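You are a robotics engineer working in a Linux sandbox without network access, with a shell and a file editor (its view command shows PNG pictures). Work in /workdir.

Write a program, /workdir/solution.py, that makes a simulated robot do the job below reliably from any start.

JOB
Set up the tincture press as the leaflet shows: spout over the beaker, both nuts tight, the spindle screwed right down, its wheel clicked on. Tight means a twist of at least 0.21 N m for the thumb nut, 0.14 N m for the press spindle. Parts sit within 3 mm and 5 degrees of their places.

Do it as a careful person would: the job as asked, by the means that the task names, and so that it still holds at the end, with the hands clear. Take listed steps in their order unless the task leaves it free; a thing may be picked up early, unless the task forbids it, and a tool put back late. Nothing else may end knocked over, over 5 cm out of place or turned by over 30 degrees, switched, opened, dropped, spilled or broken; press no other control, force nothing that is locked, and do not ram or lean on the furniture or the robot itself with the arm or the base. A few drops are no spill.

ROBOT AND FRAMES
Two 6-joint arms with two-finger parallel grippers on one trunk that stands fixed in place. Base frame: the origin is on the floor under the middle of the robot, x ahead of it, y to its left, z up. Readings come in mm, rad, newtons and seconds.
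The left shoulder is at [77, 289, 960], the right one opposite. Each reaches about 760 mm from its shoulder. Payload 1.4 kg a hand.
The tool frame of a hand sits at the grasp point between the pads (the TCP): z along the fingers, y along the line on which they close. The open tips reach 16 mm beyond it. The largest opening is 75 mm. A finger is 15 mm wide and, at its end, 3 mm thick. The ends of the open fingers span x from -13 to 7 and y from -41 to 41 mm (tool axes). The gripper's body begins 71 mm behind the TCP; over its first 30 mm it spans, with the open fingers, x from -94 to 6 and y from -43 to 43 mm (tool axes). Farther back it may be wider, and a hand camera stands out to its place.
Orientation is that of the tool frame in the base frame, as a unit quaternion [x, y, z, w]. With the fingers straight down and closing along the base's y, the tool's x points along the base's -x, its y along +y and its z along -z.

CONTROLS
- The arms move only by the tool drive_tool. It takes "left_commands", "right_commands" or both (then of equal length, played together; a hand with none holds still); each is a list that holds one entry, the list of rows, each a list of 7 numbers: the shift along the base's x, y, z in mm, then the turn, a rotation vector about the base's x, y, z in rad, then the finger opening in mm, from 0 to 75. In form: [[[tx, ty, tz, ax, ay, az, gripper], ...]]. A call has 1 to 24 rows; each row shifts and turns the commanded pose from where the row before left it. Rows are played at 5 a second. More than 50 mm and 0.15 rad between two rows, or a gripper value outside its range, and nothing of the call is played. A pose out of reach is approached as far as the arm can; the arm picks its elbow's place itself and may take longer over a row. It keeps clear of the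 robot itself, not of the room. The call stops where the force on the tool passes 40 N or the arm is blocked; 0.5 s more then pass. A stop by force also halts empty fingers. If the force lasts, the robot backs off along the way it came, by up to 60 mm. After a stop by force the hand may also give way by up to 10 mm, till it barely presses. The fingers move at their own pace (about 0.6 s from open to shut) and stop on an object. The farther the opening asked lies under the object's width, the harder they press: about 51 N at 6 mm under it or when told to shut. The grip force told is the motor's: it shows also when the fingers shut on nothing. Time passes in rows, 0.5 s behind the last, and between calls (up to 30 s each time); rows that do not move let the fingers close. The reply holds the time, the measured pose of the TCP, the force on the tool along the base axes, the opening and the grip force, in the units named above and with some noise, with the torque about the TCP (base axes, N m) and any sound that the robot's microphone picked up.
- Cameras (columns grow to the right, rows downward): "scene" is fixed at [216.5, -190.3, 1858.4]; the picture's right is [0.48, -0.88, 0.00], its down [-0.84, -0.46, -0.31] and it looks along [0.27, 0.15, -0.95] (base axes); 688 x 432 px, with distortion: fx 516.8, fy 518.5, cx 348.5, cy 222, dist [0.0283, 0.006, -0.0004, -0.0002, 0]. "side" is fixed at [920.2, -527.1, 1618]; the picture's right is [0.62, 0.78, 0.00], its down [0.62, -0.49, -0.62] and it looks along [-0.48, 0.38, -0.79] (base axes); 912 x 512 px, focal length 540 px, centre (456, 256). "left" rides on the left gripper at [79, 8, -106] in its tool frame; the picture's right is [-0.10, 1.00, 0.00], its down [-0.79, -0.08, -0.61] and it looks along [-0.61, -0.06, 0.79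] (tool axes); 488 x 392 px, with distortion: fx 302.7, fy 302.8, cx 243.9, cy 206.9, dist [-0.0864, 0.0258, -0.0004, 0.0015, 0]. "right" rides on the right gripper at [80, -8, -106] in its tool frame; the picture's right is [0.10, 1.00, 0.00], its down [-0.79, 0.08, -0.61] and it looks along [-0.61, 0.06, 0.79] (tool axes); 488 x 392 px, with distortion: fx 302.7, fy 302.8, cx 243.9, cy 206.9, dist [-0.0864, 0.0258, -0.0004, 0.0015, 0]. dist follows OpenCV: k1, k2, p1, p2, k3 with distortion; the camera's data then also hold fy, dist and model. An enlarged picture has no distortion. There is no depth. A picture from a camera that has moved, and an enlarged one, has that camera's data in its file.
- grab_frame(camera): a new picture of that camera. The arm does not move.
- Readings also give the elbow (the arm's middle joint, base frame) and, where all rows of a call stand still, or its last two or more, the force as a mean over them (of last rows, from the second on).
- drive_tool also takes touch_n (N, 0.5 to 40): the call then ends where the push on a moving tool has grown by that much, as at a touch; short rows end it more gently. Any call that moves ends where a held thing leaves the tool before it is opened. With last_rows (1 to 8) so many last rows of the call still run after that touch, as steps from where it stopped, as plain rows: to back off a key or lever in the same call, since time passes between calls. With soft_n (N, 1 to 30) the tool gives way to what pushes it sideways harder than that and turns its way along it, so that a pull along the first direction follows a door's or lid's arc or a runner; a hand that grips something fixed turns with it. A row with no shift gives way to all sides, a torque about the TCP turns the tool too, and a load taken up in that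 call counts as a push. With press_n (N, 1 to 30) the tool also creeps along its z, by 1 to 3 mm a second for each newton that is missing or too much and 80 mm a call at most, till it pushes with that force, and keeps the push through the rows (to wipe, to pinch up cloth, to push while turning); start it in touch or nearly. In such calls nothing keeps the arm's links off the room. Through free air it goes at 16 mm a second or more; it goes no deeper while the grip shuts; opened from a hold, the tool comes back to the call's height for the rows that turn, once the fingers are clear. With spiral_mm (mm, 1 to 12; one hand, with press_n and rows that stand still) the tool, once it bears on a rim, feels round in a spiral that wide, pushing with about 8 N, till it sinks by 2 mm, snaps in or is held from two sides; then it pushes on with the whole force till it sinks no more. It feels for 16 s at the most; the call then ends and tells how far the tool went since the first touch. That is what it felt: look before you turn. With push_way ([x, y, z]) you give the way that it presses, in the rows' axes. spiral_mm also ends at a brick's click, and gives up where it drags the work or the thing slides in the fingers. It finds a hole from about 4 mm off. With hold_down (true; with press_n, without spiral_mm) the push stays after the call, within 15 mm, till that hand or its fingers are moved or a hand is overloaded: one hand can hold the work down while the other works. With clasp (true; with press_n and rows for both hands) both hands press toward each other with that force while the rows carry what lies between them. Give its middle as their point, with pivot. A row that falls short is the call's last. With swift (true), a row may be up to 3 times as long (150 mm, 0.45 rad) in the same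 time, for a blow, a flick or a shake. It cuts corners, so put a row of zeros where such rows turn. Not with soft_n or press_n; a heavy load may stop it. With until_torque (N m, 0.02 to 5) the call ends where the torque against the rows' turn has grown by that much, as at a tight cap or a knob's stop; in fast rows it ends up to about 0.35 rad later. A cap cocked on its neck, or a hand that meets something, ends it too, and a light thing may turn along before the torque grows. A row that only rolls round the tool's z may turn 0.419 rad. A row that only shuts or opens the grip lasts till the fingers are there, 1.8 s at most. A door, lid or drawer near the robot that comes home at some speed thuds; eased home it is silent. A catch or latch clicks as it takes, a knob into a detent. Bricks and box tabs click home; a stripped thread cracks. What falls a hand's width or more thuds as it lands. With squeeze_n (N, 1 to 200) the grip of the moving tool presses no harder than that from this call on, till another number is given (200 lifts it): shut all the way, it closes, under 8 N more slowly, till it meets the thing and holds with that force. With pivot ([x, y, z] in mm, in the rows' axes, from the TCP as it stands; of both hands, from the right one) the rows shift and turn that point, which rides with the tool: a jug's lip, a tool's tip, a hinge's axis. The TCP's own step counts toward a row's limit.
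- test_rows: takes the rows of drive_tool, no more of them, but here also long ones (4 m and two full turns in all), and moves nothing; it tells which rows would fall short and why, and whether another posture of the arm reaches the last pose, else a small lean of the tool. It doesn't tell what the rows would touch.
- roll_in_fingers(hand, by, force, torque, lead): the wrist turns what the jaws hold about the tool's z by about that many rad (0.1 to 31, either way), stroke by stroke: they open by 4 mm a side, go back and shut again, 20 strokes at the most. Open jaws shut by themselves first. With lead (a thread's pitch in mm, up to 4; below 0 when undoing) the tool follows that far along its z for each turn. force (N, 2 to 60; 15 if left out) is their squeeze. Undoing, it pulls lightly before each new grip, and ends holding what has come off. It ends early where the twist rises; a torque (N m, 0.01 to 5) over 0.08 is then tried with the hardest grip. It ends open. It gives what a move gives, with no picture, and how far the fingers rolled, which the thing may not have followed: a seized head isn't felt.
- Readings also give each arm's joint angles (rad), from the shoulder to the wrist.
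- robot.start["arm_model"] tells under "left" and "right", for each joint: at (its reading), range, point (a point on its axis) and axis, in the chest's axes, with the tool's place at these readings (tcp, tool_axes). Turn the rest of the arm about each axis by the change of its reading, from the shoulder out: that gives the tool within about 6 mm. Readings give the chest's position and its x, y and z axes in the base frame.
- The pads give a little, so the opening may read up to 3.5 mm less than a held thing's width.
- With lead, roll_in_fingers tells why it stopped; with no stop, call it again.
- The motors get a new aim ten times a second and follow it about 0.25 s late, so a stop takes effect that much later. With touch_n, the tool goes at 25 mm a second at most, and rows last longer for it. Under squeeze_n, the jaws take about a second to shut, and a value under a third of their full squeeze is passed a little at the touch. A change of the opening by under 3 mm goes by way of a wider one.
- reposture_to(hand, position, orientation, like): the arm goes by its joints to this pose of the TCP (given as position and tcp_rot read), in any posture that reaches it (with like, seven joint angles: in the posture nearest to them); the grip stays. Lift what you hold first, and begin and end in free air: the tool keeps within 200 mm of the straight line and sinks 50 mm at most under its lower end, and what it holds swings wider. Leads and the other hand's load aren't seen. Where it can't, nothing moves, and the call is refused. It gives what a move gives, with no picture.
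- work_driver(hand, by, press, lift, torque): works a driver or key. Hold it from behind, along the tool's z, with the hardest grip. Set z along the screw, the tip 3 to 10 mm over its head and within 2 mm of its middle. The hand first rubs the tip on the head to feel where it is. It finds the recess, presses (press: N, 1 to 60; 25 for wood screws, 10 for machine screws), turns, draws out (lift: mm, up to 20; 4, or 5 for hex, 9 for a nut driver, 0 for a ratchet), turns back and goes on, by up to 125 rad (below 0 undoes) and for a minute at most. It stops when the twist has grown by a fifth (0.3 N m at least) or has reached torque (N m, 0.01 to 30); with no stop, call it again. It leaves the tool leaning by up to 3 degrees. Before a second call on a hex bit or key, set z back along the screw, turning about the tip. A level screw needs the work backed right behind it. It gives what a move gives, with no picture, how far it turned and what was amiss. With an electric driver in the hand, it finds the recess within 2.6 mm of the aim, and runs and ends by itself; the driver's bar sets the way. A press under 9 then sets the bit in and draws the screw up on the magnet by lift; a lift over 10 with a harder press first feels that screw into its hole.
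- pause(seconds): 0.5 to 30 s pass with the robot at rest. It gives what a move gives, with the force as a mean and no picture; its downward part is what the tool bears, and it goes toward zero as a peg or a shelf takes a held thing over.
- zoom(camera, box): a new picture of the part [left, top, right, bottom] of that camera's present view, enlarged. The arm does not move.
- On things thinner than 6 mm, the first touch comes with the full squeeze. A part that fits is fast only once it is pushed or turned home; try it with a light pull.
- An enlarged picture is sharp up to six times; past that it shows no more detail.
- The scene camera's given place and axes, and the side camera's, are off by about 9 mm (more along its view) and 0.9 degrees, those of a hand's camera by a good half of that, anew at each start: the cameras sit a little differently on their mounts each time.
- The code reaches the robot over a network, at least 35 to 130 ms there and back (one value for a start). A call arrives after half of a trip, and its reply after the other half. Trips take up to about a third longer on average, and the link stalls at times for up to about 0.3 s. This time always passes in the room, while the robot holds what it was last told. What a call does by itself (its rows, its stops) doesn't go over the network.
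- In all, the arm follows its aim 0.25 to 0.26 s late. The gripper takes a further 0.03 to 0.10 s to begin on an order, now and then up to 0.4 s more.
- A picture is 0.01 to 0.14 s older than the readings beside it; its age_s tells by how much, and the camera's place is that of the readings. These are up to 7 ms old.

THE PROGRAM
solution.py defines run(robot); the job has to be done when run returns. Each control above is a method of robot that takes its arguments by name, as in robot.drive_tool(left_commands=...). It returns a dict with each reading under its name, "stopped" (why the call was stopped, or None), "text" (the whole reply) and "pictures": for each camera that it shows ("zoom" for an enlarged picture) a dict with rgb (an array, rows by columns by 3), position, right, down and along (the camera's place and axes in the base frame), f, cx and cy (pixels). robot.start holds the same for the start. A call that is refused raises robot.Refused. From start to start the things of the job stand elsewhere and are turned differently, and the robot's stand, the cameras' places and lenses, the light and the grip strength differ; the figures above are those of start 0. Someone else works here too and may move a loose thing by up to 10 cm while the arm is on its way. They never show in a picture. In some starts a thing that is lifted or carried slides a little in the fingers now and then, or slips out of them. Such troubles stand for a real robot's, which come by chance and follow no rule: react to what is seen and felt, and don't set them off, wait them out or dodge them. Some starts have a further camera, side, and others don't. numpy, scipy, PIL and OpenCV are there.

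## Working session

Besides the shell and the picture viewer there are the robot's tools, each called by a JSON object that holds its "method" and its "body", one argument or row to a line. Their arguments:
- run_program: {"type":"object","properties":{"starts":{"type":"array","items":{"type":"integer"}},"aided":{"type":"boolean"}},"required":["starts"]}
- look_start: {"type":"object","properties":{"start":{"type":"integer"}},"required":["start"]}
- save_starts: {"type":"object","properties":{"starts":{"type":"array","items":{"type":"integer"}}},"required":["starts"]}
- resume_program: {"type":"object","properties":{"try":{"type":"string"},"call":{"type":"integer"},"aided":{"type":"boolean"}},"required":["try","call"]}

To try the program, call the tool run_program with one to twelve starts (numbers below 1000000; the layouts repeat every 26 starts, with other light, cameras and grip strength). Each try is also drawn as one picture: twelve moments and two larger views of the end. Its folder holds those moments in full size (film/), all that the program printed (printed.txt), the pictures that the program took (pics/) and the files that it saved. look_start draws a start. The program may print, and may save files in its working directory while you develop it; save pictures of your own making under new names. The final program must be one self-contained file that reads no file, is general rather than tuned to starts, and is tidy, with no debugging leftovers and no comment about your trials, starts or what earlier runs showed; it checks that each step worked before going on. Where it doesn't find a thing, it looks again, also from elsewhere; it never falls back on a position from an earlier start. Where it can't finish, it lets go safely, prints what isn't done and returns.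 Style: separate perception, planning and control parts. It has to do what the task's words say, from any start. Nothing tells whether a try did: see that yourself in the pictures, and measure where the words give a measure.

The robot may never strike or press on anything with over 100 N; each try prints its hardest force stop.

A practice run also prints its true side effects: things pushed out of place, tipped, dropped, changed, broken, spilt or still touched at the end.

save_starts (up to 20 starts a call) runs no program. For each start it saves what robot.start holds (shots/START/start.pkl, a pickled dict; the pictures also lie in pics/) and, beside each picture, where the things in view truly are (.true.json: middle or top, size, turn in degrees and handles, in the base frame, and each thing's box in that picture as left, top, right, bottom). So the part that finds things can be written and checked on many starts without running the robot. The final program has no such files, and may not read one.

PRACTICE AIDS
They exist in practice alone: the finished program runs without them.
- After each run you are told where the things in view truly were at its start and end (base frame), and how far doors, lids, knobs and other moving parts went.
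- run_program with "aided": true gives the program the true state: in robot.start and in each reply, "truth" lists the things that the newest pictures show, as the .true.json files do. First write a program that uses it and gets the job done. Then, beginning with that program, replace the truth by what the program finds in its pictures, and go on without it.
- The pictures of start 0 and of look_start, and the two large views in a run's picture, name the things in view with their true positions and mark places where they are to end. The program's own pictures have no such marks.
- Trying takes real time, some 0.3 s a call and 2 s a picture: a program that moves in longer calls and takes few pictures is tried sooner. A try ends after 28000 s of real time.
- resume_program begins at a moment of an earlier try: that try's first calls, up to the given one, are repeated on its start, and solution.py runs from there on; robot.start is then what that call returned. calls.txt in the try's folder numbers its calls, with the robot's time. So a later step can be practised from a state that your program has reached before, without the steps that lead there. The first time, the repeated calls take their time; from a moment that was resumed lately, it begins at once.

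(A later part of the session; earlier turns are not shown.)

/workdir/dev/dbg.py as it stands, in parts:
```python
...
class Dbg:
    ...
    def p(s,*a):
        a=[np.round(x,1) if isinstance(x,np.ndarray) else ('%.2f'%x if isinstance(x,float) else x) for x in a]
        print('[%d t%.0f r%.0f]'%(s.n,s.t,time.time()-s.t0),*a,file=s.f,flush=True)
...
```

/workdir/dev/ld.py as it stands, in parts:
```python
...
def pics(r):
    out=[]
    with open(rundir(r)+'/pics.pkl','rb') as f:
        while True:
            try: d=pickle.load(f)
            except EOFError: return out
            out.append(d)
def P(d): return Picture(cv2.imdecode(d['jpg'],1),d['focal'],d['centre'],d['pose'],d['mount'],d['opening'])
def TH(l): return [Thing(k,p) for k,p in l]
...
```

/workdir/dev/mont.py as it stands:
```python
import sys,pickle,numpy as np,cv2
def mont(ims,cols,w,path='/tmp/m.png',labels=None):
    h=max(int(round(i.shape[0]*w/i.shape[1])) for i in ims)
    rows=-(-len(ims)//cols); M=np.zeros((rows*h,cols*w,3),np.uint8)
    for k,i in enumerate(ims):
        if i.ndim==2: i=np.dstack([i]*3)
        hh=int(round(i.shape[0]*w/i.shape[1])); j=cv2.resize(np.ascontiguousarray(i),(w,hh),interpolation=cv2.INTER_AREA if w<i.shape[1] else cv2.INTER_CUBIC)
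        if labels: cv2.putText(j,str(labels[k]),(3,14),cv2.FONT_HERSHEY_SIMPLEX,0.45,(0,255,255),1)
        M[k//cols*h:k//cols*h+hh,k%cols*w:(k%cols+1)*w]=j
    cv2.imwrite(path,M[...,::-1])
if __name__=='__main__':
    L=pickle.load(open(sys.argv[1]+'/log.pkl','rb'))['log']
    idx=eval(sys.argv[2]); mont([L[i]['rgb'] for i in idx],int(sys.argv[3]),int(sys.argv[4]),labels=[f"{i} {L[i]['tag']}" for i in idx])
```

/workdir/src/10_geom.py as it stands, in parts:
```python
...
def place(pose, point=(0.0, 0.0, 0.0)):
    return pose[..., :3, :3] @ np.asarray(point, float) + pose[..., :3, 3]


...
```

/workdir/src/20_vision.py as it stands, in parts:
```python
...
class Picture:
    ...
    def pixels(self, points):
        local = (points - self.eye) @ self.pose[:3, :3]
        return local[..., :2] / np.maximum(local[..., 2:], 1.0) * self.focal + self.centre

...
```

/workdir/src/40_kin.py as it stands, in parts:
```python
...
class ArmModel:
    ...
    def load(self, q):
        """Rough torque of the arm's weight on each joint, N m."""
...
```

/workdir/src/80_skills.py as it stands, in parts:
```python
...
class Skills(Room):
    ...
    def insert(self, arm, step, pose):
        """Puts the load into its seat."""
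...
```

```bash
cd /workdir; cat src/80_skills.py; cat dev/h6.py dev/hcommon.py dev/dbg.py dev/build.py
```

```text
# ======================================================================================
# Control: the skills
# ======================================================================================

SQUEEZE = {'beaker': 25, 'strainer': 18, 'pan': 45, 'basket': 25, 'pouch': 20, 'ram': 30, 'sleeve': 30, 'bar': 50,
           'nut': 45, 'spindle': 45, 'wheel': 40}


def sits(kind, off, slack=1.0):
    """Whether a part with this turn and shift from its place is in it."""
    turn = norm(off[:2]) if SHAPES[kind].symmetric else norm(off[:3])
    slack *= 2.0 if kind == 'pouch' else 1.0
    return turn < 0.07 * slack and norm(off[3:5]) < 2.3 * slack and off[5] < 2.0 * slack


class Skills(Room):
    """Taking, putting, screwing and dragging, each guided by the hand's camera."""

    # ---- taking

    def inspect(self, arm, part):
        """Measures a loose part from close by; one that is not there is forgotten."""
        picture = arm.picture(part.middle, part.shape.radius + 30)
        if self.perched(part):
            score, thing = locate_placed(picture, part, self.press)
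        else:
            score, thing = locate(picture, part, self.others(part), 24)
        D.p('inspect', part.kind, score, 'shift', thing.middle - part.middle, 'at', thing.middle, 'lean', np.degrees(lean(thing.pose)), D.true(thing), D.pic(part.kind, picture, [thing], self.others(part))) #DBG
        if score < 0.27:
            self.things.remove(part)
            self.false_finds.append(part)
            raise Setback(f'the {part.kind} is not where it was')
        part.pose = thing.pose

    def take(self, side, part, pick):
        arm, things = self.use(side), self.obstacles(part)
        D.p('take', part.kind, side, 'cost', pick.cost, 'tilt', np.degrees(np.arctan2(pick.grip.tools[0, 2, 0], -pick.grip.tools[0, 2, 2])), 'open', pick.opening, 'back', pick.back) #DBG
        for _ in range(3):
            self.travel(arm, arm.model.joints(shift(*pick.back) @ part.pose @ pick.tool), pick.opening)
            self.inspect(arm, part)
            pick = best_pick(arm.model, part, pick.grip, things, arm.tool)
            if pick is None:
                raise Setback(f'the {part.kind} cannot be taken as planned')
            tool = part.pose @ pick.tool
            if norm(arm.error(shift(*pick.back) @ tool, (0, 0, 0)) * [100, 100, 100, 1, 1, 1]) < 25:
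                break
        arm.opening = pick.opening
        arm.follow(arm.model.joints(np.array([shift(*pick.back * share) @ tool for share in (0.9, 0.6, 0.3, 0)])), 14.0)
        pose, score = locate_held(self.close_up(arm, part), part, arm.tool, self.press[1:])
        D.p('between', score, as_vector(inverse(part.pose) @ pose) * MM) #DBG
        if score < 0.2:
            raise Setback(f'the {part.kind} is not between the fingers')
        part.pose = pose
        arm.settle(pose @ pick.tool, (0, 0, 10), np.array([20, 20, 20, 0.8, 0.8, 0.8]), 1.0)
        held = inverse(arm.tool) @ pose
        arm.set_fingers(0, squeeze_n=SQUEEZE[part.kind])
        D.p('width', arm.width, pick.grip.width) #DBG
        if abs(arm.width + 1 - pick.grip.width) > 5:
            arm.set_fingers(pick.opening)
            raise Setback(f'the fingers missed the {part.kind}')
        self.things.remove(part)
        arm.load, arm.grip = Thing(part.kind, shift(y=-place(held @ pick.tool)[1]) @ held), pick.grip
        arm.move(shift(*pick.back * 0.7) @ arm.tool)
        self.check_load(arm, self.close_up(arm, arm.held), loose=pick.grip.cost > 6)
        return arm

    @staticmethod
    def close_up(arm, part):
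        return arm.picture(part.middle, max(part.shape.radius + 12, 42))

    def check_load(self, arm, picture, loose=False):
        """Measures how the held part lies in the fingers."""
        pose, score = locate_held(picture, arm.held, arm.tool, self.press[1:], loose)
        if score < 0.3 and not loose:
            return self.check_load(arm, picture, loose=True)
        D.p('load', score, as_vector(shift(z=-8) @ inverse(arm.tool) @ pose @ inverse(arm.load.pose) @ shift(z=8)) * MM, 'w', arm.width, D.pic('load', picture, [Thing(arm.load.kind, pose)], self.press[1:])) #DBG
        if arm.width < arm.grip.width - 8 or (score < 0.2 and arm.grip.width < 8):
            kind, arm.load = arm.load.kind, None
            raise Setback(f'the {kind} is no longer held')
        arm.load.pose = inverse(arm.tool) @ pose

    # ---- putting

    def let_go(self, arm, pose):
        """Opens the fingers and draws the hand back; returns the part, which now has this pose."""
        part = Thing(arm.load.kind, pose)
        arm.relax()
        arm.set_fingers(arm.grip.width + RELEASE_SPARE)
        arm.load = None
        self.things.append(part)
        return part

    def set_down(self, arm, pose):
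        """Puts the load on the table."""
        kind, hold = arm.load.kind, inverse(arm.load.pose)
        cost, pose = best_put(arm.model, kind, hold, arm.grip.width, pose, 18, self.obstacles(), False)
        if cost == np.inf:
            raise Setback(f'the {kind} cannot be put down as it is held')
        self.travel(arm, arm.model.joints(shift(z=18) @ pose @ hold))
        self.check_load(arm, self.close_up(arm, arm.held))
        arm.move(shift(z=-3) @ pose @ inverse(arm.load.pose), 6.0)
        D.p('down', arm.held.middle, as_vector(inverse(pose) @ arm.held.pose) * MM) #DBG
        self.let_go(arm, rest(arm.held, self.things, tipping=False))
        arm.back_off()

    def transfer(self, part, way):
        D.p('transfer', part.kind, 'to', place(way.end), 'lean', np.degrees(lean(way.end))) #DBG
        part.pose = way.start
        self.set_down(self.take(way.side, part, way.pick), way.end)

    def clear_away(self, part, allowed):
        """Moves a part to one of the allowed spots."""
        takers = cheapest_first((grip.cost + tilt_cost(grip.tools[0]), side, grip)
                                for side in self.arms for grip in grips(part.kind))
        way = (plan_regrasp(self.models, part, takers, self.obstacles(part), allowed)
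               or not upright(part) and plan_righting(self.models, part, self.obstacles(part)))
        if not way:
            raise Setback(f'the {part.kind} cannot be moved out of the way')
        self.transfer(part, way)

    # ---- fitting

    def sight_press(self, arm, pictures, pose, hiders):
        """Where a pose on the press lies for this arm, going by its pictures (the last one a wide one)."""
        move = slide_search(pictures[-1], self.press, 12, hiders, level=False)[0]
        more, score = fit(pictures, moved(self.press, move), pose, [0.008] * 3 + [2.5] * 3, hiders)
        D.p('press', score, 'drift', as_vector(inverse(pose) @ more @ move @ pose) * MM, [D.pic('press', p, moved(self.press, more @ move) + hiders) for p in pictures]) #DBG
        if score < 0.28:
            raise Setback('the press is not as expected')
        return more @ move @ pose

    def sight_seat(self, arm, pose, loose=False):
        """Measures the load and the press in the same pictures; returns the pose on the press as this arm has it."""
        close = arm.picture(arm.held.middle - 8 * UP, max(arm.load.shape.radius + 20, 45))
        self.check_load(arm, close, loose)
        return self.sight_press(arm, [close, arm.picture(arm.held.middle, 500)], pose, [arm.held])

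    def sight_placed(self, arm, pose):
        """Measures the placed part; returns its turn and shift from a pose, and that pose as this arm has it."""
        part = self.placed
        close = arm.picture(part.middle, max(part.shape.radius + 20, 45))
        seat = self.sight_press(arm, [close, arm.picture(part.middle, 500)], pose, [part])
        drift = seat @ inverse(pose)
        score, thing = locate_placed(close, Thing(part.kind, drift @ part.pose), moved(self.press, drift))
        D.p('placed', score, as_vector(inverse(seat) @ thing.pose) * MM, D.true(thing), D.pic('placed', close, [thing], moved(self.press, drift))) #DBG
        if score < 0.2:
            self.things.remove(part)
            self.placed = None
            raise Setback(f'the {part.kind} is not on the press')
        part.pose = inverse(drift) @ thing.pose
        return as_vector(inverse(seat) @ thing.pose), seat

    @staticmethod
    def offset(arm, seat):
        """Turn and shift of the load from its seat."""
        return as_vector(inverse(seat) @ arm.held.pose)

    def enter(self, arm, step, seat, aside):
        """Lines the load up just over where it engages, aside mm off along the view, and lowers it."""
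        foot, view = place(arm.load.pose), (arm.tool @ arm.model.mount)[:3, 2] * [1, 1, 0]
        goal = shift(*(step.entry * UP + aside * view / (norm(view) + 0.05))) @ seat @ inverse(arm.load.pose)
        q = arm.model.joints(goal)
        high = abs(place(goal, foot)[2] - SHOULDER_HEIGHT) < 110
        hover = arm.model.tool(q - arm.shoulder_step(q, foot, 4)) if high else shift(z=4) @ goal
        arm.move(hover, 6.0)
        arm.settle(hover, foot, np.array([25, 25, 80 if step.kind in ('bar', 'pan') else 5, 1, 1, 0.4]), 0.6)
        D.p('hover', self.offset(arm, seat) * MM) #DBG
        if high:
            arm.sink(foot, self.offset(arm, seat)[5] - step.entry + 6)
        else:
            arm.move(shift(z=-6) @ goal, 6.0)
        D.p('entered', self.offset(arm, seat) * MM) #DBG

    def lower(self, arm, seat, height, wiggles):
        """Brings the load down to a height over its seat, wiggling it where it catches; tells whether it got there."""
        for attempt in range(wiggles + 1):
            arm.move(shift(z=height - 3) @ seat @ inverse(arm.load.pose), 7.0)
            reached = self.offset(arm, seat)[5]
            D.p('lowered', self.offset(arm, seat) * MM, arm.force) #DBG
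            if reached < height + 2.2:
                return True
            if attempt < wiggles:
                goal = shift(z=max(reached - 7, height - 4)) @ seat @ inverse(arm.load.pose)
                arm.wiggle(goal, place(seat), 2.0 + attempt, 0.015 * (not arm.load.shape.symmetric))
                D.p('wiggled', self.offset(arm, seat) * MM) #DBG
        return False

    def tries_to_enter(self, arm, step, pose):
        """Brings the load to the mouth of its seat again and again; each time gives the seat as this arm has it."""
        for attempt, aside in enumerate((0, 0, 0.9, -0.9, 1.8, -1.8)):
            seat = self.sight_seat(arm, pose, loose=attempt > 0)
            self.enter(arm, step, seat, aside)
            yield seat
            arm.move(shift(z=step.entry + HOVER - self.offset(arm, seat)[5]) @ arm.tool, 8.0)
        raise Setback(f'the {step.kind} does not go in')

    def insert(self, arm, step, pose):
        """Puts the load into its seat."""
        for attempt, seat in enumerate(self.tries_to_enter(arm, step, pose)):
            if (self.offset(arm, seat)[5] < step.entry - 2
                    or attempt and self.lower(arm, seat, max(step.entry - 5, 0), 1)):
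                self.lower(arm, seat, step.release, 3)
            off = self.offset(arm, self.sight_seat(arm, pose, loose=True))
            D.p('inserted', off * MM) #DBG
            if sits(step.kind, off - [0, 0, 0, 0, 0, step.release]):
                return

    def holds_fast(self, arm):
        """Whether the load stays where it is under a light pull."""
        start = arm.tool
        arm.move(shift(z=10) @ start, 6.0)
        rise = place(arm.tool)[2] - place(start)[2]
        D.p('pull', rise, arm.force) #DBG
        if rise < 5:
            arm.move(start, 6.0)
        return rise < 5

    # ---- screwing

    @staticmethod
    def turn(arm, start, hold, angle, lead, torque):
        """Turns a part clockwise from a pose, sinking by lead for each rad; tells whether it stayed under a torque."""
        angles = np.linspace(0, angle, 1 + int(np.ceil(angle / 0.143)))[1:]
        tools = start @ shift(z=-lead * angles) @ spin('z', -angles) @ hold
        free = arm.run(arm.model.joints(tools), until_torque=torque)
        D.p('stroke', free, as_vector(inverse(tools[-1]) @ arm.tool) * MM, arm.force, 'Mz %.2f' % arm.moment[2], 'lag6 %.1f' % ((arm.aim - arm.read)[5] * 1e3), arm.width) #DBG
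        return free

    def start_thread(self, arm, step, pose, stroke):
        """Sets the load on its thread and gives it a first turn; returns its height over its seat."""
        for seat in self.tries_to_enter(arm, step, pose):
            off = self.offset(arm, self.sight_seat(arm, pose, loose=True))
            D.p('on thread', off * MM) #DBG
            if sits(step.kind, off - [0, 0, 0, 0, 0, step.entry - 1.5]):
                hold = inverse(arm.load.pose)
                self.turn(arm, shift(z=off[5] - 3) @ seat, hold, stroke, step.pitch / (2 * np.pi), 0.25)
                if self.holds_fast(arm):
                    return off[5] - step.pitch * stroke / (2 * np.pi)
                arm.move(shift(z=8) @ arm.tool)
                self.travel(arm, arm.model.joints(shift(z=step.entry + HOVER) @ pose @ hold))

    def screw_down(self, arm, step, grip, pose, stroke):
        """Turns the placed part down in strokes till it is tight."""
        part, hold, lead = self.placed, grip.tools[0], step.pitch / (2 * np.pi)
        off, seat = self.sight_placed(arm, pose)
        height = off[5]
        arm.move(shift(z=height) @ seat @ hold, 12.0)
        for _ in range(int(1.3 * step.entry / (lead * stroke)) + 6):
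            guess = Thing(part.kind, shift(z=height) @ seat)
            picture = self.close_up(arm, guess)
            score, thing = locate_placed(picture, guess, self.press[1:], 5)
            off = as_vector(inverse(seat) @ thing.pose)
            D.p('  seen', score, off * MM, 'height', height, D.true(thing), D.pic('screw', picture, [thing], self.press[1:])) #DBG
            if score < 0.2:
                raise Setback(f'the {part.kind} is not on its thread')
            seat, height = seat @ shift(*off[3:5] / 3), (height + off[5]) / 2
            part.pose = shift(z=height) @ pose
            arm.settle(shift(z=height) @ seat @ hold, (0, 0, 10), np.array([15, 15, 2, 0.7, 0.7, 0.7]), 1.2, 2)
            arm.set_fingers(0, squeeze_n=D.squeeze(step)) #DBG
            free = self.turn(arm, shift(z=height - 0.5) @ seat, hold, stroke, lead, 0.15)
            if not free and D.creep(self, arm, seat, step, height): return #DBG
            arm.set_fingers(grip.width + 16)
            turned = -heading(inverse(seat) @ arm.tool @ inverse(hold)) if not free else stroke
            height -= lead * turned
            back = np.linspace(turned, 0, 1 + int(np.ceil(abs(turned) / 0.4)))
            arm.run(arm.model.joints(shift(z=height) @ seat @ spin('z', -np.r_[back, 0]) @ hold), swift=True)
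        raise Setback(f'the {part.kind} does not get tight')

    def click_on(self, arm, step, pose):
        """Pushes the wheel onto the spindle till it holds."""
        for seat in self.tries_to_enter(arm, step, pose):
            D.wheel(self, arm, step, pose, seat) #DBG
            if self.holds_fast(arm):
                return

    # ---- dragging

    def drag(self, pull):
        """Takes the base by a post and pulls it over the table."""
        arm = self.use(pull.side)
        D.p('drag', pull.side, pull.way, 'from', place(self.base.pose), np.degrees(heading(self.base.pose)), 'to', place(pull.end), np.degrees(heading(pull.end))) #DBG
        self.travel(arm, arm.model.joints(shift(*pull.back) @ pull.tool), POST_OPENING)
        tool = self.sight_press(arm, [arm.picture(place(pull.tool), 500)], pull.tool, [])
        arm.move(tool, 12.0)
        arm.set_fingers(0, squeeze_n=40)
        D.p('post width', arm.width) #DBG
        try:
            if abs(arm.width - 17) > 5:
                raise Setback('the fingers missed the post')
            goal = shift(*pull.way) @ tool
            arm.move(shift(*20 * pull.way / norm(pull.way)) @ goal, 8.0)
            D.p('dragged', place(arm.tool) - place(goal), arm.force) #DBG
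            arm.relax()
        finally:
            self.shift_press(trail(self.base.pose, pull.post, (place(arm.tool) - place(tool)) * [1, 1, 0])[-1]
                             @ inverse(self.base.pose))
            arm.set_fingers(POST_OPENING)
            arm.move(shift(*pull.back) @ arm.tool)


def brief(r): return ' | '.join(l for l in r['text'].splitlines() if not l.startswith(('left_','right_','chest','t:','truth','left joints allow','right joints allow')))[:400]
def d_true(thing):
    c=[t for t in getattr(D,'truth',None) or [] if KIND.get(t['name'])==thing.kind]
    if not c: return ''
    t=min(c,key=lambda t:norm(np.array(t['centre'])-thing.middle)); return 'TRUE %s %s y%d t%d'%([int(v) for v in t['centre']],[int(v) for v in t['foot_top_z']],t['yaw'],t['tilt'])
def d_found(job,picture,found):
    D.p('found',*['%s %.2f %s l%d'%(t.kind,t.score,t.middle.round(),np.degrees(lean(t.pose))) for t in found],'of',job.missing(),D.pic('top',picture.halved,job.things+found))
def d_save(job,tag):
    st=dict(things=[(t.kind,t.pose) for t in job.things],press=[job.things.index(t) for t in job.press],placed=job.placed and job.things.index(job.placed),sightings=job.sightings,stands=job.stands,
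      arms={s:(a.model.error,a.model.mount,a.slack,a.aim,a.opening) for s,a in job.arms.items()},cameras=job.cameras,aligned=job.aligned,done=len(job.done))
    pickle.dump(st,open('ck_%d.pkl'%D.n,'wb')); D.p('CHECKPOINT',tag,D.n)
def step_done(job,step):
    part=job.press[-1]; k=side_look(job,part.middle,'set '+step.kind); D.p('DONE',step.name,d_true(part),'want',part.middle,k); d_save(job,step.kind)
def creep(job,arm,seat,step,height):
    D.p('creep at height',height); 
    if height>(3 if step.kind=='nut' else 14): return False
    arm.set_fingers(0,squeeze_n=200); t0=arm.tool; far=step.name.startswith('second') and start_no()>50
    for k in range(1,25):
        arm.run(arm.model.joints(np.array([turned_about(place(seat),-UP*.025*k)@t0]*3)))
        D.p('creep',k*25,'turned %.0f'%(-as_vector(arm.tool@inverse(t0))[2]*1e3),'lag6 %.0f'%((arm.aim-arm.read)[5]*1e3),'Mz %.2f'%arm.moment[2],arm.force,[l for l in D.last['text'].splitlines() if 'sound' in l or 'heard' in l])
        if not far and abs(arm.moment[2])>.4: break
    ok=far or abs(arm.moment[2])>.4
    if ok: arm.relax(); arm.set_fingers(arm.width+16)
    return ok
def wheel(job,arm,step,pose,seat):
    side_look(job,place(seat),'wheel'); job.lower(arm,seat,0,1); D.p(side_look(job,place(seat),'wheel'),d_true(arm.held))
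    for f in (6,12,20,28):
        arm.press(f); D.p('press',f,job.offset(arm,seat)*MM,arm.force,brief(D.last)); D.p(side_look(job,place(seat),'wheel'),d_true(arm.held),d_true(job.press[-1]))
        if 'click' in D.last['text']: break
D.brief,D.true,D.found,D.save,D.step_done,D.creep,D.wheel,D.slack=brief,d_true,d_found,d_save,step_done,creep,wheel,1.6
D.squeeze=lambda step:12
_seat=Job.seat
Job.seat=lambda s,step:s.press[-1].pose@shift(z=56.8) if step.kind=='wheel' else _seat(s,step)
_run=run
def run(robot):
    keep_start(robot)
    try: _run(robot)
    except Exception: D.p(traceback.format_exc()); print(traceback.format_exc()[-300:])
    print(D.n,round(D.t),round(time.time()-D.t0))
import json,glob,traceback
KIND={'press base':'base','porcelain beaker':'beaker','little strainer':'strainer','drip pan':'pan','punched basket':'basket','herb pouch':'pouch','wooden ram':'ram','spacer sleeve':'sleeve','cross bar':'bar','thumb nut':'nut','press spindle':'spindle','hand wheel':'wheel','tincture press leaflet':'leaflet','basket parts board':'board','screw parts board':'board'}
def from_truth(ts):
    out=[]
    for t in ts:
        k=KIND.get(t['name'])
        if not k: continue
        p=shift(*t['centre'][:2],740 if k in('board','base','leaflet') else t['foot_top_z'][0])@spin('z',np.radians(t['yaw']))
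        if k=='pan': p=p@shift(y=12.3)
        if k=='bar': pass
        out.append(Thing(k,p))
    return out
def layout_truth(s):
    T={}
    for f in glob.glob(f'/workdir/shots/{s%26}/pics/*.true.json'):
        for t in json.load(open(f))['things']: T[(t['name'],tuple(t['centre']))]=t
    return list(T.values())
def start_no(): return int(os.getcwd().split('start')[-1].split('_')[0].split('/')[0])
def restore(job,path):
    st=pickle.load(open(path,'rb')); job.things=[Thing(k,p) for k,p in st['things']]; job.press=[job.things[i] for i in st['press']]; job.base=job.press[0]
    job.sightings,job.stands=st['sightings'],st['stands']
    for s,a in job.arms.items(): e,m,a.slack,a.aim,a.opening=st["arms"][s]; a.model=ArmModel(s,e,m)
    job.load=st['load'] and Thing(*st['load']); job.grip=st['grip'] and Grip(*st['grip']); D.n=int(path.split('ck_')[-1][:-4])
    for k,v in st.get('extra',{}).items(): setattr(job,k,v)
def side_look(job,point,tag,things=()):
    cam='side' if 'side' in job.rig.robot.start['pictures'] else 'scene'; lens=job.rig.robot.start['pictures'][cam]; w=Picture(lens['rgb'],lens['f'],(lens['cx'],lens['cy']),given_camera_pose(lens))
    d=job.rig.zoom(cam,w.pixels(point),6); return D.pic(tag,Picture(d['rgb'],d['f'],(d['cx'],d['cy']),w.pose),things)
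def true_of(job,kind,near):
    c=[t for t in D.truth if KIND.get(t['name'])==kind]
    if c: t=min(c,key=lambda t:norm(np.array(t['centre'])-near)); return t['centre'],t['foot_top_z'],'yaw',t['yaw'],'tilt',t['tilt']

def resumed(robot,run,n):
    st=pickle.load(open(f'/workdir/runs/{run}/start.pkl','rb')); robot.start=dict(robot.start); robot.start['pictures']=st
    job=Job(robot); restore(job,f'/workdir/runs/{run}/ck_{n}.pkl'); return job
def keep_start(robot): pickle.dump(robot.start['pictures'],open('start.pkl','wb'))
def brief(r): return ' | '.join(l for l in r['text'].splitlines() if not l.startswith(('left_','right_','chest','t:','truth','left joints allow','right joints allow')))[:500]
import pickle, time, sys, os
class Dbg:
    def __init__(s): s.n=0; s.k=0; s.t0=time.time(); s.rec=[]; s.tr=[]; s.f=open('log.txt','w'); s.t=0; s.tc={}
    def call(s,name,args,reply):
        s.n+=1; s.args=args; s.t=reply.get('t',s.t); s.last=reply; s.tc[name]=s.tc.get(name,0)+1
        if 'truth' in reply and reply['truth']: s.truth=reply['truth']
        if reply.get('stopped'): s.p('STOP',name,reply['stopped'])
    def p(s,*a):
        a=[np.round(x,1) if isinstance(x,np.ndarray) else ('%.2f'%x if isinstance(x,float) else x) for x in a]
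        print('[%d t%.0f r%.0f]'%(s.n,s.t,time.time()-s.t0),*a,file=s.f,flush=True)
    def track(s,arm): s.tr.append((s.n,arm.side,arm.aim.copy(),arm.read.copy(),arm.force,arm.moment))
    def pic(s,tag,picture,things,hiders=(),**extra):
        s.k+=1
        d=dict(tag=tag,n=s.n,jpg=cv2.imencode('.png',picture.rgb)[1],focal=picture.focal,centre=picture.centre+.5,pose=picture.pose,mount=picture.mount,opening=picture.opening,
               things=[(t.kind,t.pose.copy()) for t in things],hiders=[(t.kind,t.pose.copy()) for t in hiders],truth=getattr(s,'truth',None),**extra)
        with open('pics.pkl','ab') as f: pickle.dump(d,f)
        return '#%d'%(s.k-1)
    def save(s,job,tag):
        st=job.state(); pickle.dump(st,open('ck_%d.pkl'%s.n,'wb')); s.p('CHECKPOINT',tag,s.n); pickle.dump(s.tr,open('track.pkl','wb'))
np.set_printoptions(suppress=True,linewidth=200)
D=Dbg() if 'NODBG' not in globals() else None
import sys,glob,re
final='--final' in sys.argv
src=''.join(open(f).read() for f in sorted(glob.glob('/workdir/src/*.py')))
if final:
    src=''.join(l for l in src.splitlines(True) if '#DBG' not in l).rstrip('\n')+'\n'
else:
    src+='\n'+open('/workdir/dev/dbg.py').read()
    for a in sys.argv[1:]: src+='\n'+(open(a).read() if a.endswith('.py') else a+'\n')
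open('/workdir/solution.py','w').write(src); compile(src,'solution.py','exec'); print(len(src.splitlines()),'lines')
```

```bash
cd /workdir; cat dev/ld.py; cat dev/lg.sh; grep -n "wheel" runs/024_start1/log.txt | cut -c1-220 | head -60; ls runs/024_start1 | head -50
```

```text
import glob,pickle,sys,os,time,json
sys.path.insert(0,'/workdir/dev')
NODBG=1
exec(''.join(open(f).read() for f in sorted(glob.glob('/workdir/src/*.py'))))
from mont import mont
np.set_printoptions(suppress=True,linewidth=200,precision=2)
class _N:
    def __getattr__(s,k): return lambda *a,**k:None
D=_N()
def rundir(r):
    return r if os.path.isdir(str(r)) else '/workdir/runs/%s'%r if os.path.isdir('/workdir/runs/%s'%r) else sorted(glob.glob('/workdir/runs/%s*'%r))[-1]
def pics(r):
    out=[]
    with open(rundir(r)+'/pics.pkl','rb') as f:
        while True:
            try: d=pickle.load(f)
            except EOFError: return out
            out.append(d)
def P(d): return Picture(cv2.imdecode(d['jpg'],1),d['focal'],d['centre'],d['pose'],d['mount'],d['opening'])
def TH(l): return [Thing(k,p) for k,p in l]
def overlay(pic,things,hiders=(),k=2,col=(0,255,255),im=None):
    if im is None: im=cv2.resize(pic.rgb,None,fx=k,fy=k,interpolation=cv2.INTER_CUBIC)
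    if things:
        u=np.round((pic.pixels(visible_edges(pic,things,hiders,spacing=4)[0])+.5)*k-.5).astype(int)
        for x,y in u: im[max(y-1,0):y+1,max(x-1,0):x+1]=col
    return im
def show(r,idx,cols=3,w=488,raw=False):
    L=pics(r); idx=[i for i in idx if i<len(L)]
    mont([overlay(P(L[i]),[] if raw else TH(L[i]['things']),TH(L[i]['hiders'])) for i in idx],cols,w,labels=['%d %s'%(i,L[i]['tag']) for i in idx])
def ck(r,n):
    st=pickle.load(open(rundir(r)+'/ck_%d.pkl'%n,'rb')); things=TH(st['things']); models={s:ArmModel(s,a[0],a[1]) for s,a in st['arms'].items()}
    return st,things,[things[i] for i in st['press']],models
if __name__=='__main__':
    a=sys.argv; show(a[1],eval(a[2]),int(a[3]) if len(a)>3 else 3,int(a[4]) if len(a)>4 else 488,len(a)>5)
#!/bin/bash
# compact log: settle lines folded.  lg.sh RUN FROMCALL TOCALL [width]
f=/workdir/runs/$1/log.txt
awk -v a=${2:-0} -v b=${3:-999999} '{ if (substr($0,1,1)=="[") n=substr($1,2)+0; if (n<a||n>b) next; if ($0 ~ /settle/) { s = s " " $NF } else { if (s!="") print "      settle" s; s=""; print } } END { if (s!="") print "      settle" s }' $f | sed -E 's/ +/ /g; s/\[ /[/g; s/ r[0-9]+\]/]/; s/ \]/]/g' | cut -c1-${4:-200}
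2:[11 t9 r146] found beaker 0.93 [351. 195. 768.] l0 sleeve 0.87 [ 451. -440.  769.] l0 sleeve 0.87 [ 522. -303.  777.] l0 ram 0.74 [432. 225. 765.] l0 nut 0.73 [ 261. -222.  756.] l0 bar 0.72 [ 462. -117.  750.] l4 pouc
34:[62 t136 r321] found of ['wheel'] #16
36:[68 t136 r343] found wheel 0.62 [ 247. -356.  760.] l1 of ['wheel'] #17
299:[343 t506 r968] check wheel 0.36 [ 0.6 -0.  -0. ]
411:[464 t647 r1229] check wheel 0.36 [ 0.6 -0.   0. ]
792:[959 t1526 r2861] take wheel right cost 2.28 tilt 24.00 open 73 back [ 0.  0. 45.]
793:[961 t1531 r2866] inspect wheel 0.29 shift [ 2.  -3.3  1.4] at [ 248.8 -359.6  761.4] lean 0.30 TRUE [257, -351, 760] [748, 772] y-80 t0 #309
830:[1003 t1588 r2987] SETBACK the wheel is not on the press
834:[1017 t1606 r3016] SETBACK the wheel is not on the press
836:[1027 t1613 r3040] found of ['wheel'] #328
837:[1033 t1613 r3056] found of ['wheel'] #329
838:[1044 t1634 r3122] found of ['wheel'] #330
839:[1050 t1634 r3139] found of ['wheel'] #331
840:[1056 t1658 r3157] found of ['wheel'] #332
841:[1062 t1669 r3171] found of ['wheel'] #333
842:[1068 t1680 r3184] found of ['wheel'] #334
843:[1073 t1686 r3194] found of ['wheel'] #335
844:[1079 t1698 r3210] found of ['wheel'] #336
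845:[1085 t1709 r3227] found of ['wheel'] #337
846:[1093 t1728 r3266] found of ['wheel'] #338
847:[1098 t1733 r3280] found of ['wheel'] #339
848:[1103 t1739 r3293] found of ['wheel'] #340
849:[1108 t1745 r3307] found of ['wheel'] #341
850:[1114 t1756 r3330] found of ['wheel'] #342
851:[1119 t1762 r3345] found of ['wheel'] #343
852:[1119 t1762 r3345] SETBACK the wheel is not in sight
854:[1130 t1772 r3378] found of ['wheel'] #345
855:[1136 t1772 r3402] found of ['wheel'] #346
856:[1147 t1800 r3435] found of ['wheel'] #347
857:[1153 t1800 r3459] found of ['wheel'] #348
858:[1159 t1828 r3480] found of ['wheel'] #349
859:[1165 t1839 r3498] found of ['wheel'] #350
860:[1171 t1851 r3515] found of ['wheel'] #351
861:[1176 t1857 r3528] found of ['wheel'] #352
862:[1182 t1870 r3548] found of ['wheel'] #353
863:[1188 t1881 r3569] found of ['wheel'] #354
864:[1196 t1903 r3607] found of ['wheel'] #355
865:[1201 t1910 r3624] found of ['wheel'] #356
866:[1206 t1916 r3637] found of ['wheel'] #357
867:[1211 t1922 r3652] found of ['wheel'] #358
868:[1217 t1934 r3673] found of ['wheel'] #359
869:[1222 t1938 r3686] found of ['wheel'] #360
870:[1222 t1938 r3686] SETBACK the wheel is not in sight
872:[1233 t1948 r3722] found of ['wheel'] #362
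873:[1239 t1948 r3750] found of ['wheel'] #363
874:[1250 t1975 r3789] found of ['wheel'] #364
875:[1256 t1975 r3811] found of ['wheel'] #365
876:[1262 t1998 r3836] found of ['wheel'] #366
877:[1268 t2009 r3858] found of ['wheel'] #367
878:[1274 t2020 r3879] found of ['wheel'] #368
879:[1279 t2026 r3893] found of ['wheel'] #369
880:[1285 t2038 r3915] found of ['wheel'] #370
881:[1291 t2050 r3938] found of ['wheel'] #371
882:[1299 t2071 r3974] found of ['wheel'] #372
883:[1304 t2080 r3994] found of ['wheel'] #373
884:[1309 t2086 r4008] found of ['wheel'] #374
885:[1314 t2092 r4024] found of ['wheel'] #375
886:[1320 t2104 r4046] found of ['wheel'] #376
887:[1325 t2109 r4060] found of ['wheel'] #377
888:[1325 t2109 r4060] SETBACK the wheel is not in sight
calls.txt
ck_154.pkl
ck_178.pkl
ck_207.pkl
ck_241.pkl
ck_499.pkl
ck_541.pkl
ck_569.pkl
ck_600.pkl
ck_68.pkl
ck_725.pkl
ck_851.pkl
ck_93.pkl
ck_957.pkl
film
film.png
log.txt
pics
pics.pkl
printed.txt
solution.py
start.pkl
```

```bash
cd /workdir; dev/lg.sh 024_start1 957 1005 260; python3 dev/ld.py 024_start1 "[309,310,311,312,313,314]" 3 600 raw
```

```text
[957 t1517] DONE spindle screwed down TRUE [344, 47, 932] [899, 966] y-13 t0 want [338.9 41.3 933.3] #308
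[957 t1517] CHECKPOINT spindle 957
[959 t1526] take wheel right cost 2.28 tilt 24.00 open 73 back [0. 0. 45.]
[961 t1531] inspect wheel 0.29 shift [2. -3.3 1.4] at [248.8 -359.6 761.4] lean 0.30 TRUE [257, -351, 760] [748, 772] y-80 t0 #309
[963 t1533] between 0.24 [5.7 18.4 0.2 -1.2 -0.3 0.7]
 settle 3.42 1.80 2.40 2.27 2.25 1.64
[970 t1541] width 55.70 55
[972 t1542] load 0.27 [13.1 -45.1 4.4 0.4 0.4 0.3] w 55.70 #310
[972 t1542] bring 2.44 0.00
[974 t1549] load 0.24 [0.8 -35.1 -4.2 0.8 0.7 -0.7] w 55.70 #311
[975 t1549] press 0.50 drift [-1.9 6.6 -0.3 0.1 0.4 1.1] ['#312', '#313']
 settle 4.91 3.37 3.26 3.00 3.56 3.43
[982 t1558] hover [7.3 30.7 -13.8 1.5 -1. 12.6]
[983 t1560] entered [3.1 26.9 -3.5 2.9 -2.9 8.7]
[985 t1561] lowered [1.6 25.9 -2.3 2.4 -3.2 8.4] [-0.7 -2. 2.5]
[986 t1567] wiggled [5.5 21. 8.5 1.9 -2.7 9.3]
[987 t1568] lowered [-1. 28. 9. 0.9 -3.6 8.2] [6.1 1. 7.7]
[988 t1568] #315 TRUE [341, 43, 978] [962, 994] y-171 t6
[989 t1572] press 6 [-4.7 39.7 9.2 -0.6 -4.1 7.7] [3.5 0.5 8.1] 
[990 t1572] #316 TRUE [341, 44, 978] [962, 994] y-171 t7 TRUE [344, 47, 932] [899, 966] y-13 t0
[991 t1576] press 12 [-3.6 77.6 5. -2.8 -3.7 6.7] [4. -3.6 12.5] 
[992 t1576] #317 TRUE [341, 46, 978] [961, 995] y-171 t9 TRUE [344, 47, 932] [899, 966] y-13 t0
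[993 t1580] press 20 [-10.8 155.6 12.6 -12.6 -6. -3.5] [-3.2 -5.7 14.7] 
[994 t1580] #318 TRUE [340, 53, 971] [940, 1003] y-172 t34 TRUE [344, 47, 932] [899, 966] y-13 t0
[995 t1583] STOP drive_tool stopped in row 10 (right hand): the force on the tool passed its limit at 40 N (the readings are from after the stop); the commanded pose is now the measured one
[995 t1583] press 28 [-29. 217.3 40.7 -32.9 -11.9 -25.4] [2. 0.5 2.1] stops so far: 1, the hardest at 40 N | stopped in row 10 (right hand): the force on the tool passed its limit at 40 N (the readings are from after the stop); the commanded pose is now the me
[996 t1583] #319 TRUE [331, 73, 955] [919, 990] y-133 t138 TRUE [344, 47, 932] [899, 966] y-13 t0
[997 t1584] pull 1.18 [-5.1 1.1 -4.9]
[1003 t1588] press 0.51 drift [-0.3 5.6 -5.8 1.2 0.4 0.7] ['#320', '#321']
[1003 t1588] placed 0.14 [25.4 1.7 -0.2 -9.9 -0.3 0.4] TRUE [-33, 106, 155] [131, 180] y-129 t20 #322
[1003 t1588] SETBACK the wheel is not on the press
```

View /tmp/m.png

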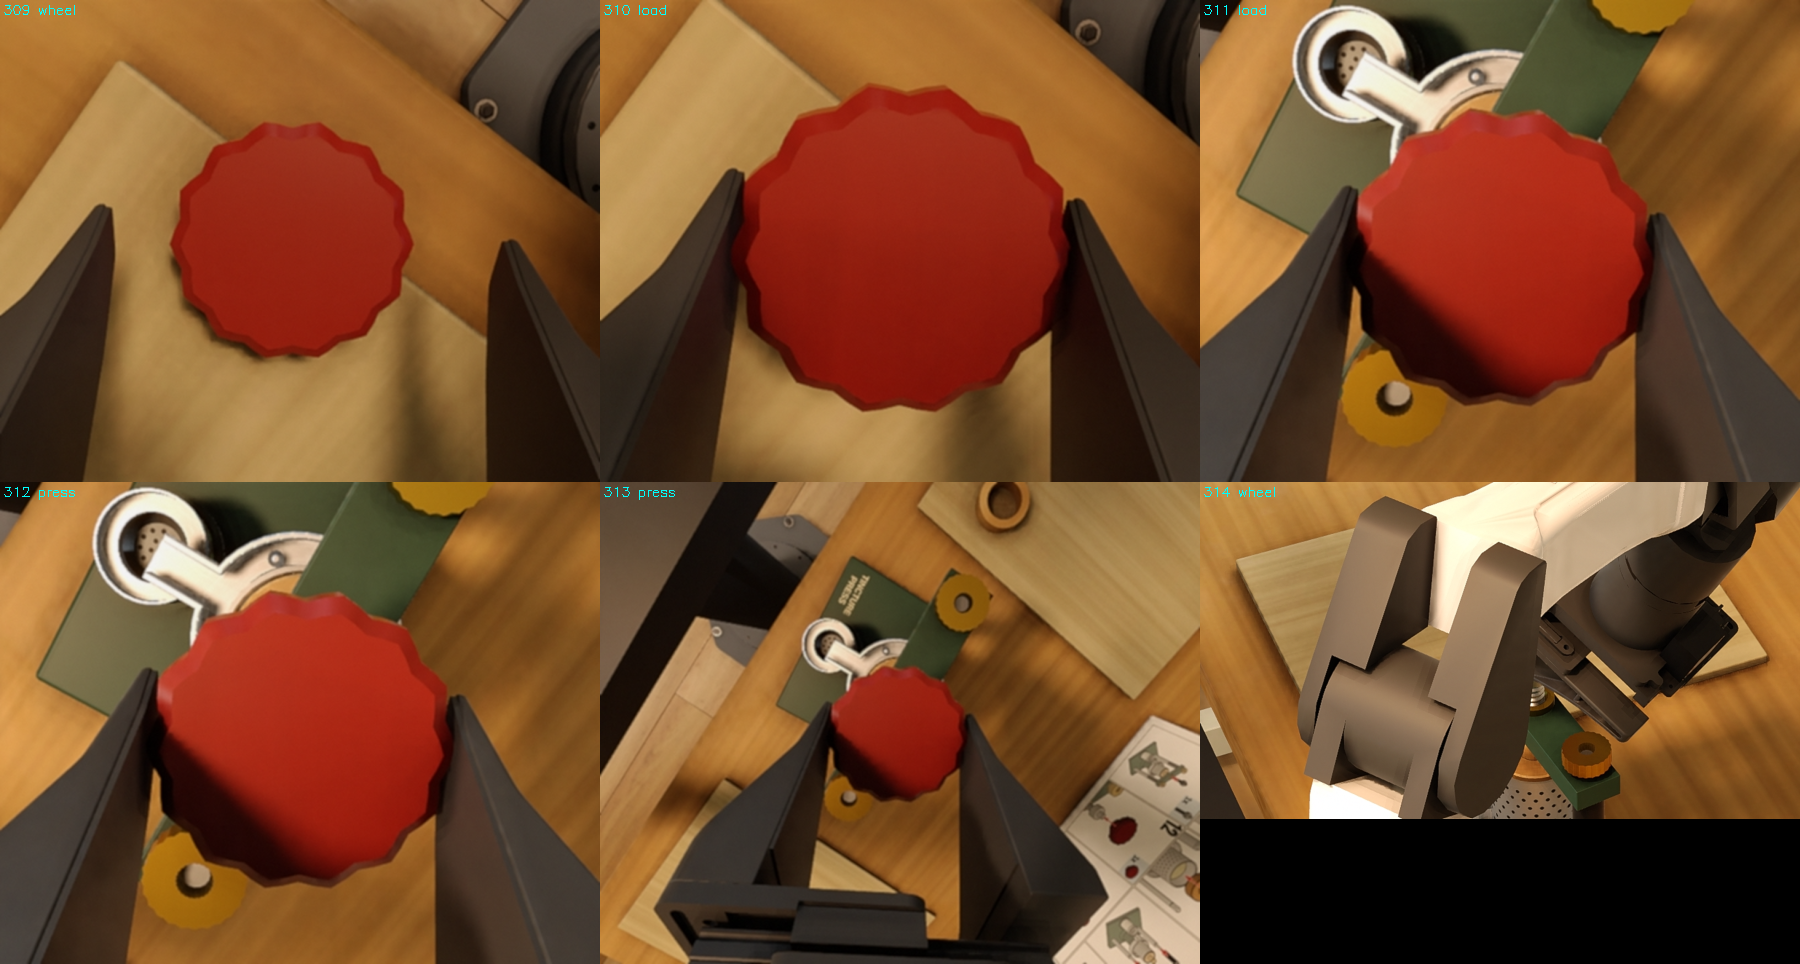

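```bash
cd /workdir; cat > /tmp/w.py <<'E'
import sys; sys.path.insert(0,'/workdir/dev')
from ld import *
L=pics('024_start1')
d=L[309]; p=P(d); th=TH(d['things'])[0]
rgb=p.rgb.astype(float)
red=(rgb[...,0]/(rgb[...,1]+10))
c=place(th.pose); 
for z in (12.4,16,19.4):
  a=np.radians(np.arange(0,360,1.)); r=np.arange(20,33,.05)
  pts=c+np.stack([r[None]*np.cos(a)[:,None],r[None]*np.sin(a)[:,None],0*r[None]+z+0*a[:,None]],-1)
  u=p.pixels(pts).astype(np.float32); v=cv2.remap(red.astype(np.float32),u[...,0],u[...,1],cv2.INTER_LINEAR)
  R=np.array([r[np.flatnonzero(x>2.2).max()] for x in v]); F=np.fft.rfft(R)/360
  print(z,R.mean(),[(k,round(2*abs(F[k]),2)) for k in range(1,60) if abs(F[k])>.04])
print(R[:60])
print(p.eye-c)
im=cv2.resize(p.rgb,None,fx=4,fy=4,interpolation=cv2.INTER_CUBIC)[300:1300,450:1450]
cv2.imwrite('/tmp/m.png',im[...,::-1])
old=pickle.load(open('runs/010_start0/log.pkl','rb'))
print(type(old),len(old)); 
for e in old[:40]: print(e[0] if isinstance(e,(tuple,list)) else list(e)[:6])
E
python3 /tmp/w.py
```

```text
12.4 28.942777777777902 [(1, np.float64(1.52)), (2, np.float64(0.13)), (13, np.float64(0.24)), (14, np.float64(0.68)), (15, np.float64(0.3))]
16 28.385138888889003 [(1, np.float64(1.57)), (2, np.float64(0.14)), (13, np.float64(0.25)), (14, np.float64(0.66)), (15, np.float64(0.32))]
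19.4 27.85236111111123 [(1, np.float64(1.81)), (2, np.float64(0.16)), (13, np.float64(0.28)), (14, np.float64(0.61)), (15, np.float64(0.34)), (16, np.float64(0.09))]
[27.05 26.9  26.75 26.65 26.55 26.45 26.25 26.15 26.   25.9  25.85 25.75 25.75 25.8  25.95 26.1  26.2  26.45 26.6  26.8  26.95 27.1  27.2  27.35 27.4  27.5  27.4  27.3  27.15 27.   26.85 26.75 26.65
 26.55 26.45 26.35 26.25 26.25 26.25 26.3  26.35 26.5  26.6  26.75 26.85 27.   27.15 27.25 27.4  27.6  27.8  28.   28.05 27.95 27.85 27.75 27.65 27.55 27.4  27.3 ]
[-26.12 -16.03 200.52]
<class 'dict'> 2Traceback (most recent call last):
  File "/tmp/w.py", line 20, in <module>
    for e in old[:40]: print(e[0] if isinstance(e,(tuple,list)) else list(e)[:6])
             ~~~^^^^^
KeyError: slice(None, 40, None)
```

```bash
cd /workdir; cat > /tmp/w.py <<'E'
import sys; sys.path.insert(0,'/workdir/dev')
from ld import *
old=pickle.load(open('runs/010_start0/log.pkl','rb'))
for k,v in old.items(): print(k,type(v),len(v))
for k,v in old.items():
    if k!='truth':
        for i,e in enumerate(v):
            print(i,{a:(b if isinstance(b,(str,int,float)) else '') for a,b in e.items() if a in('tag','name','what')} if isinstance(e,dict) else e[0],end='; ')
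E
python3 /tmp/w.py; python3 dev/ld.py 024_start1 "[315,317,318,319]" 2 900 raw
```

```text
log <class 'list'> 56
start <class 'dict'> 24
0 {'tag': 'grip1'}; 1 {'tag': 'grip1'}; 2 {'tag': 'grip0'}; 3 {'tag': 'grip0'}; 4 {'tag': 'press base'}; 5 {'tag': 'press base'}; 6 {'tag': 'porcelain beaker'}; 7 {'tag': 'porcelain beaker'}; 8 {'tag': 'little strainer'}; 9 {'tag': 'little strainer'}; 10 {'tag': 'drip pan'}; 11 {'tag': 'drip pan'}; 12 {'tag': 'punched basket'}; 13 {'tag': 'punched basket'}; 14 {'tag': 'herb pouch'}; 15 {'tag': 'herb pouch'}; 16 {'tag': 'wooden ram'}; 17 {'tag': 'wooden ram'}; 18 {'tag': 'spacer sleeve'}; 19 {'tag': 'spacer sleeve'}; 20 {'tag': 'spacer sleeve'}; 21 {'tag': 'spacer sleeve'}; 22 {'tag': 'cross bar'}; 23 {'tag': 'cross bar'}; 24 {'tag': 'thumb nut'}; 25 {'tag': 'thumb nut'}; 26 {'tag': 'thumb nut'}; 27 {'tag': 'thumb nut'}; 28 {'tag': 'press spindle'}; 29 {'tag': 'press spindle'}; 30 {'tag': 'hand wheel'}; 31 {'tag': 'hand wheel'}; 32 {'tag': 'press base'}; 33 {'tag': 'press base'}; 34 {'tag': 'porcelain beaker'}; 35 {'tag': 'porcelain beaker'}; 36 {'tag': 'little strainer'}; 37 {'tag': 'little strainer'}; 38 {'tag': 'drip pan'}; 39 {'tag': 'drip pan'}; 40 {'tag': 'punched basket'}; 41 {'tag': 'punched basket'}; 42 {'tag': 'herb pouch'}; 43 {'tag': 'herb pouch'}; 44 {'tag': 'wooden ram'}; 45 {'tag': 'wooden ram'}; 46 {'tag': 'spacer sleeve'}; 47 {'tag': 'spacer sleeve'}; 48 {'tag': 'spacer sleeve'}; 49 {'tag': 'cross bar'}; 50 {'tag': 'thumb nut'}; 51 {'tag': 'thumb nut'}; 52 {'tag': 'press spindle'}; 53 {'tag': 'press spindle'}; 54 {'tag': 'hand wheel'}; 55 {'tag': 'hand wheel'}; 0 s; 1 t; 2 t; 3 l; 4 l; 5 l; 6 l; 7 l; 8 l; 9 l; 10 l; 11 r; 12 r; 13 r; 14 r; 15 r; 16 r; 17 r; 18 r; 19 c; 20 c; 21 t; 22 p; 23 a; 
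```

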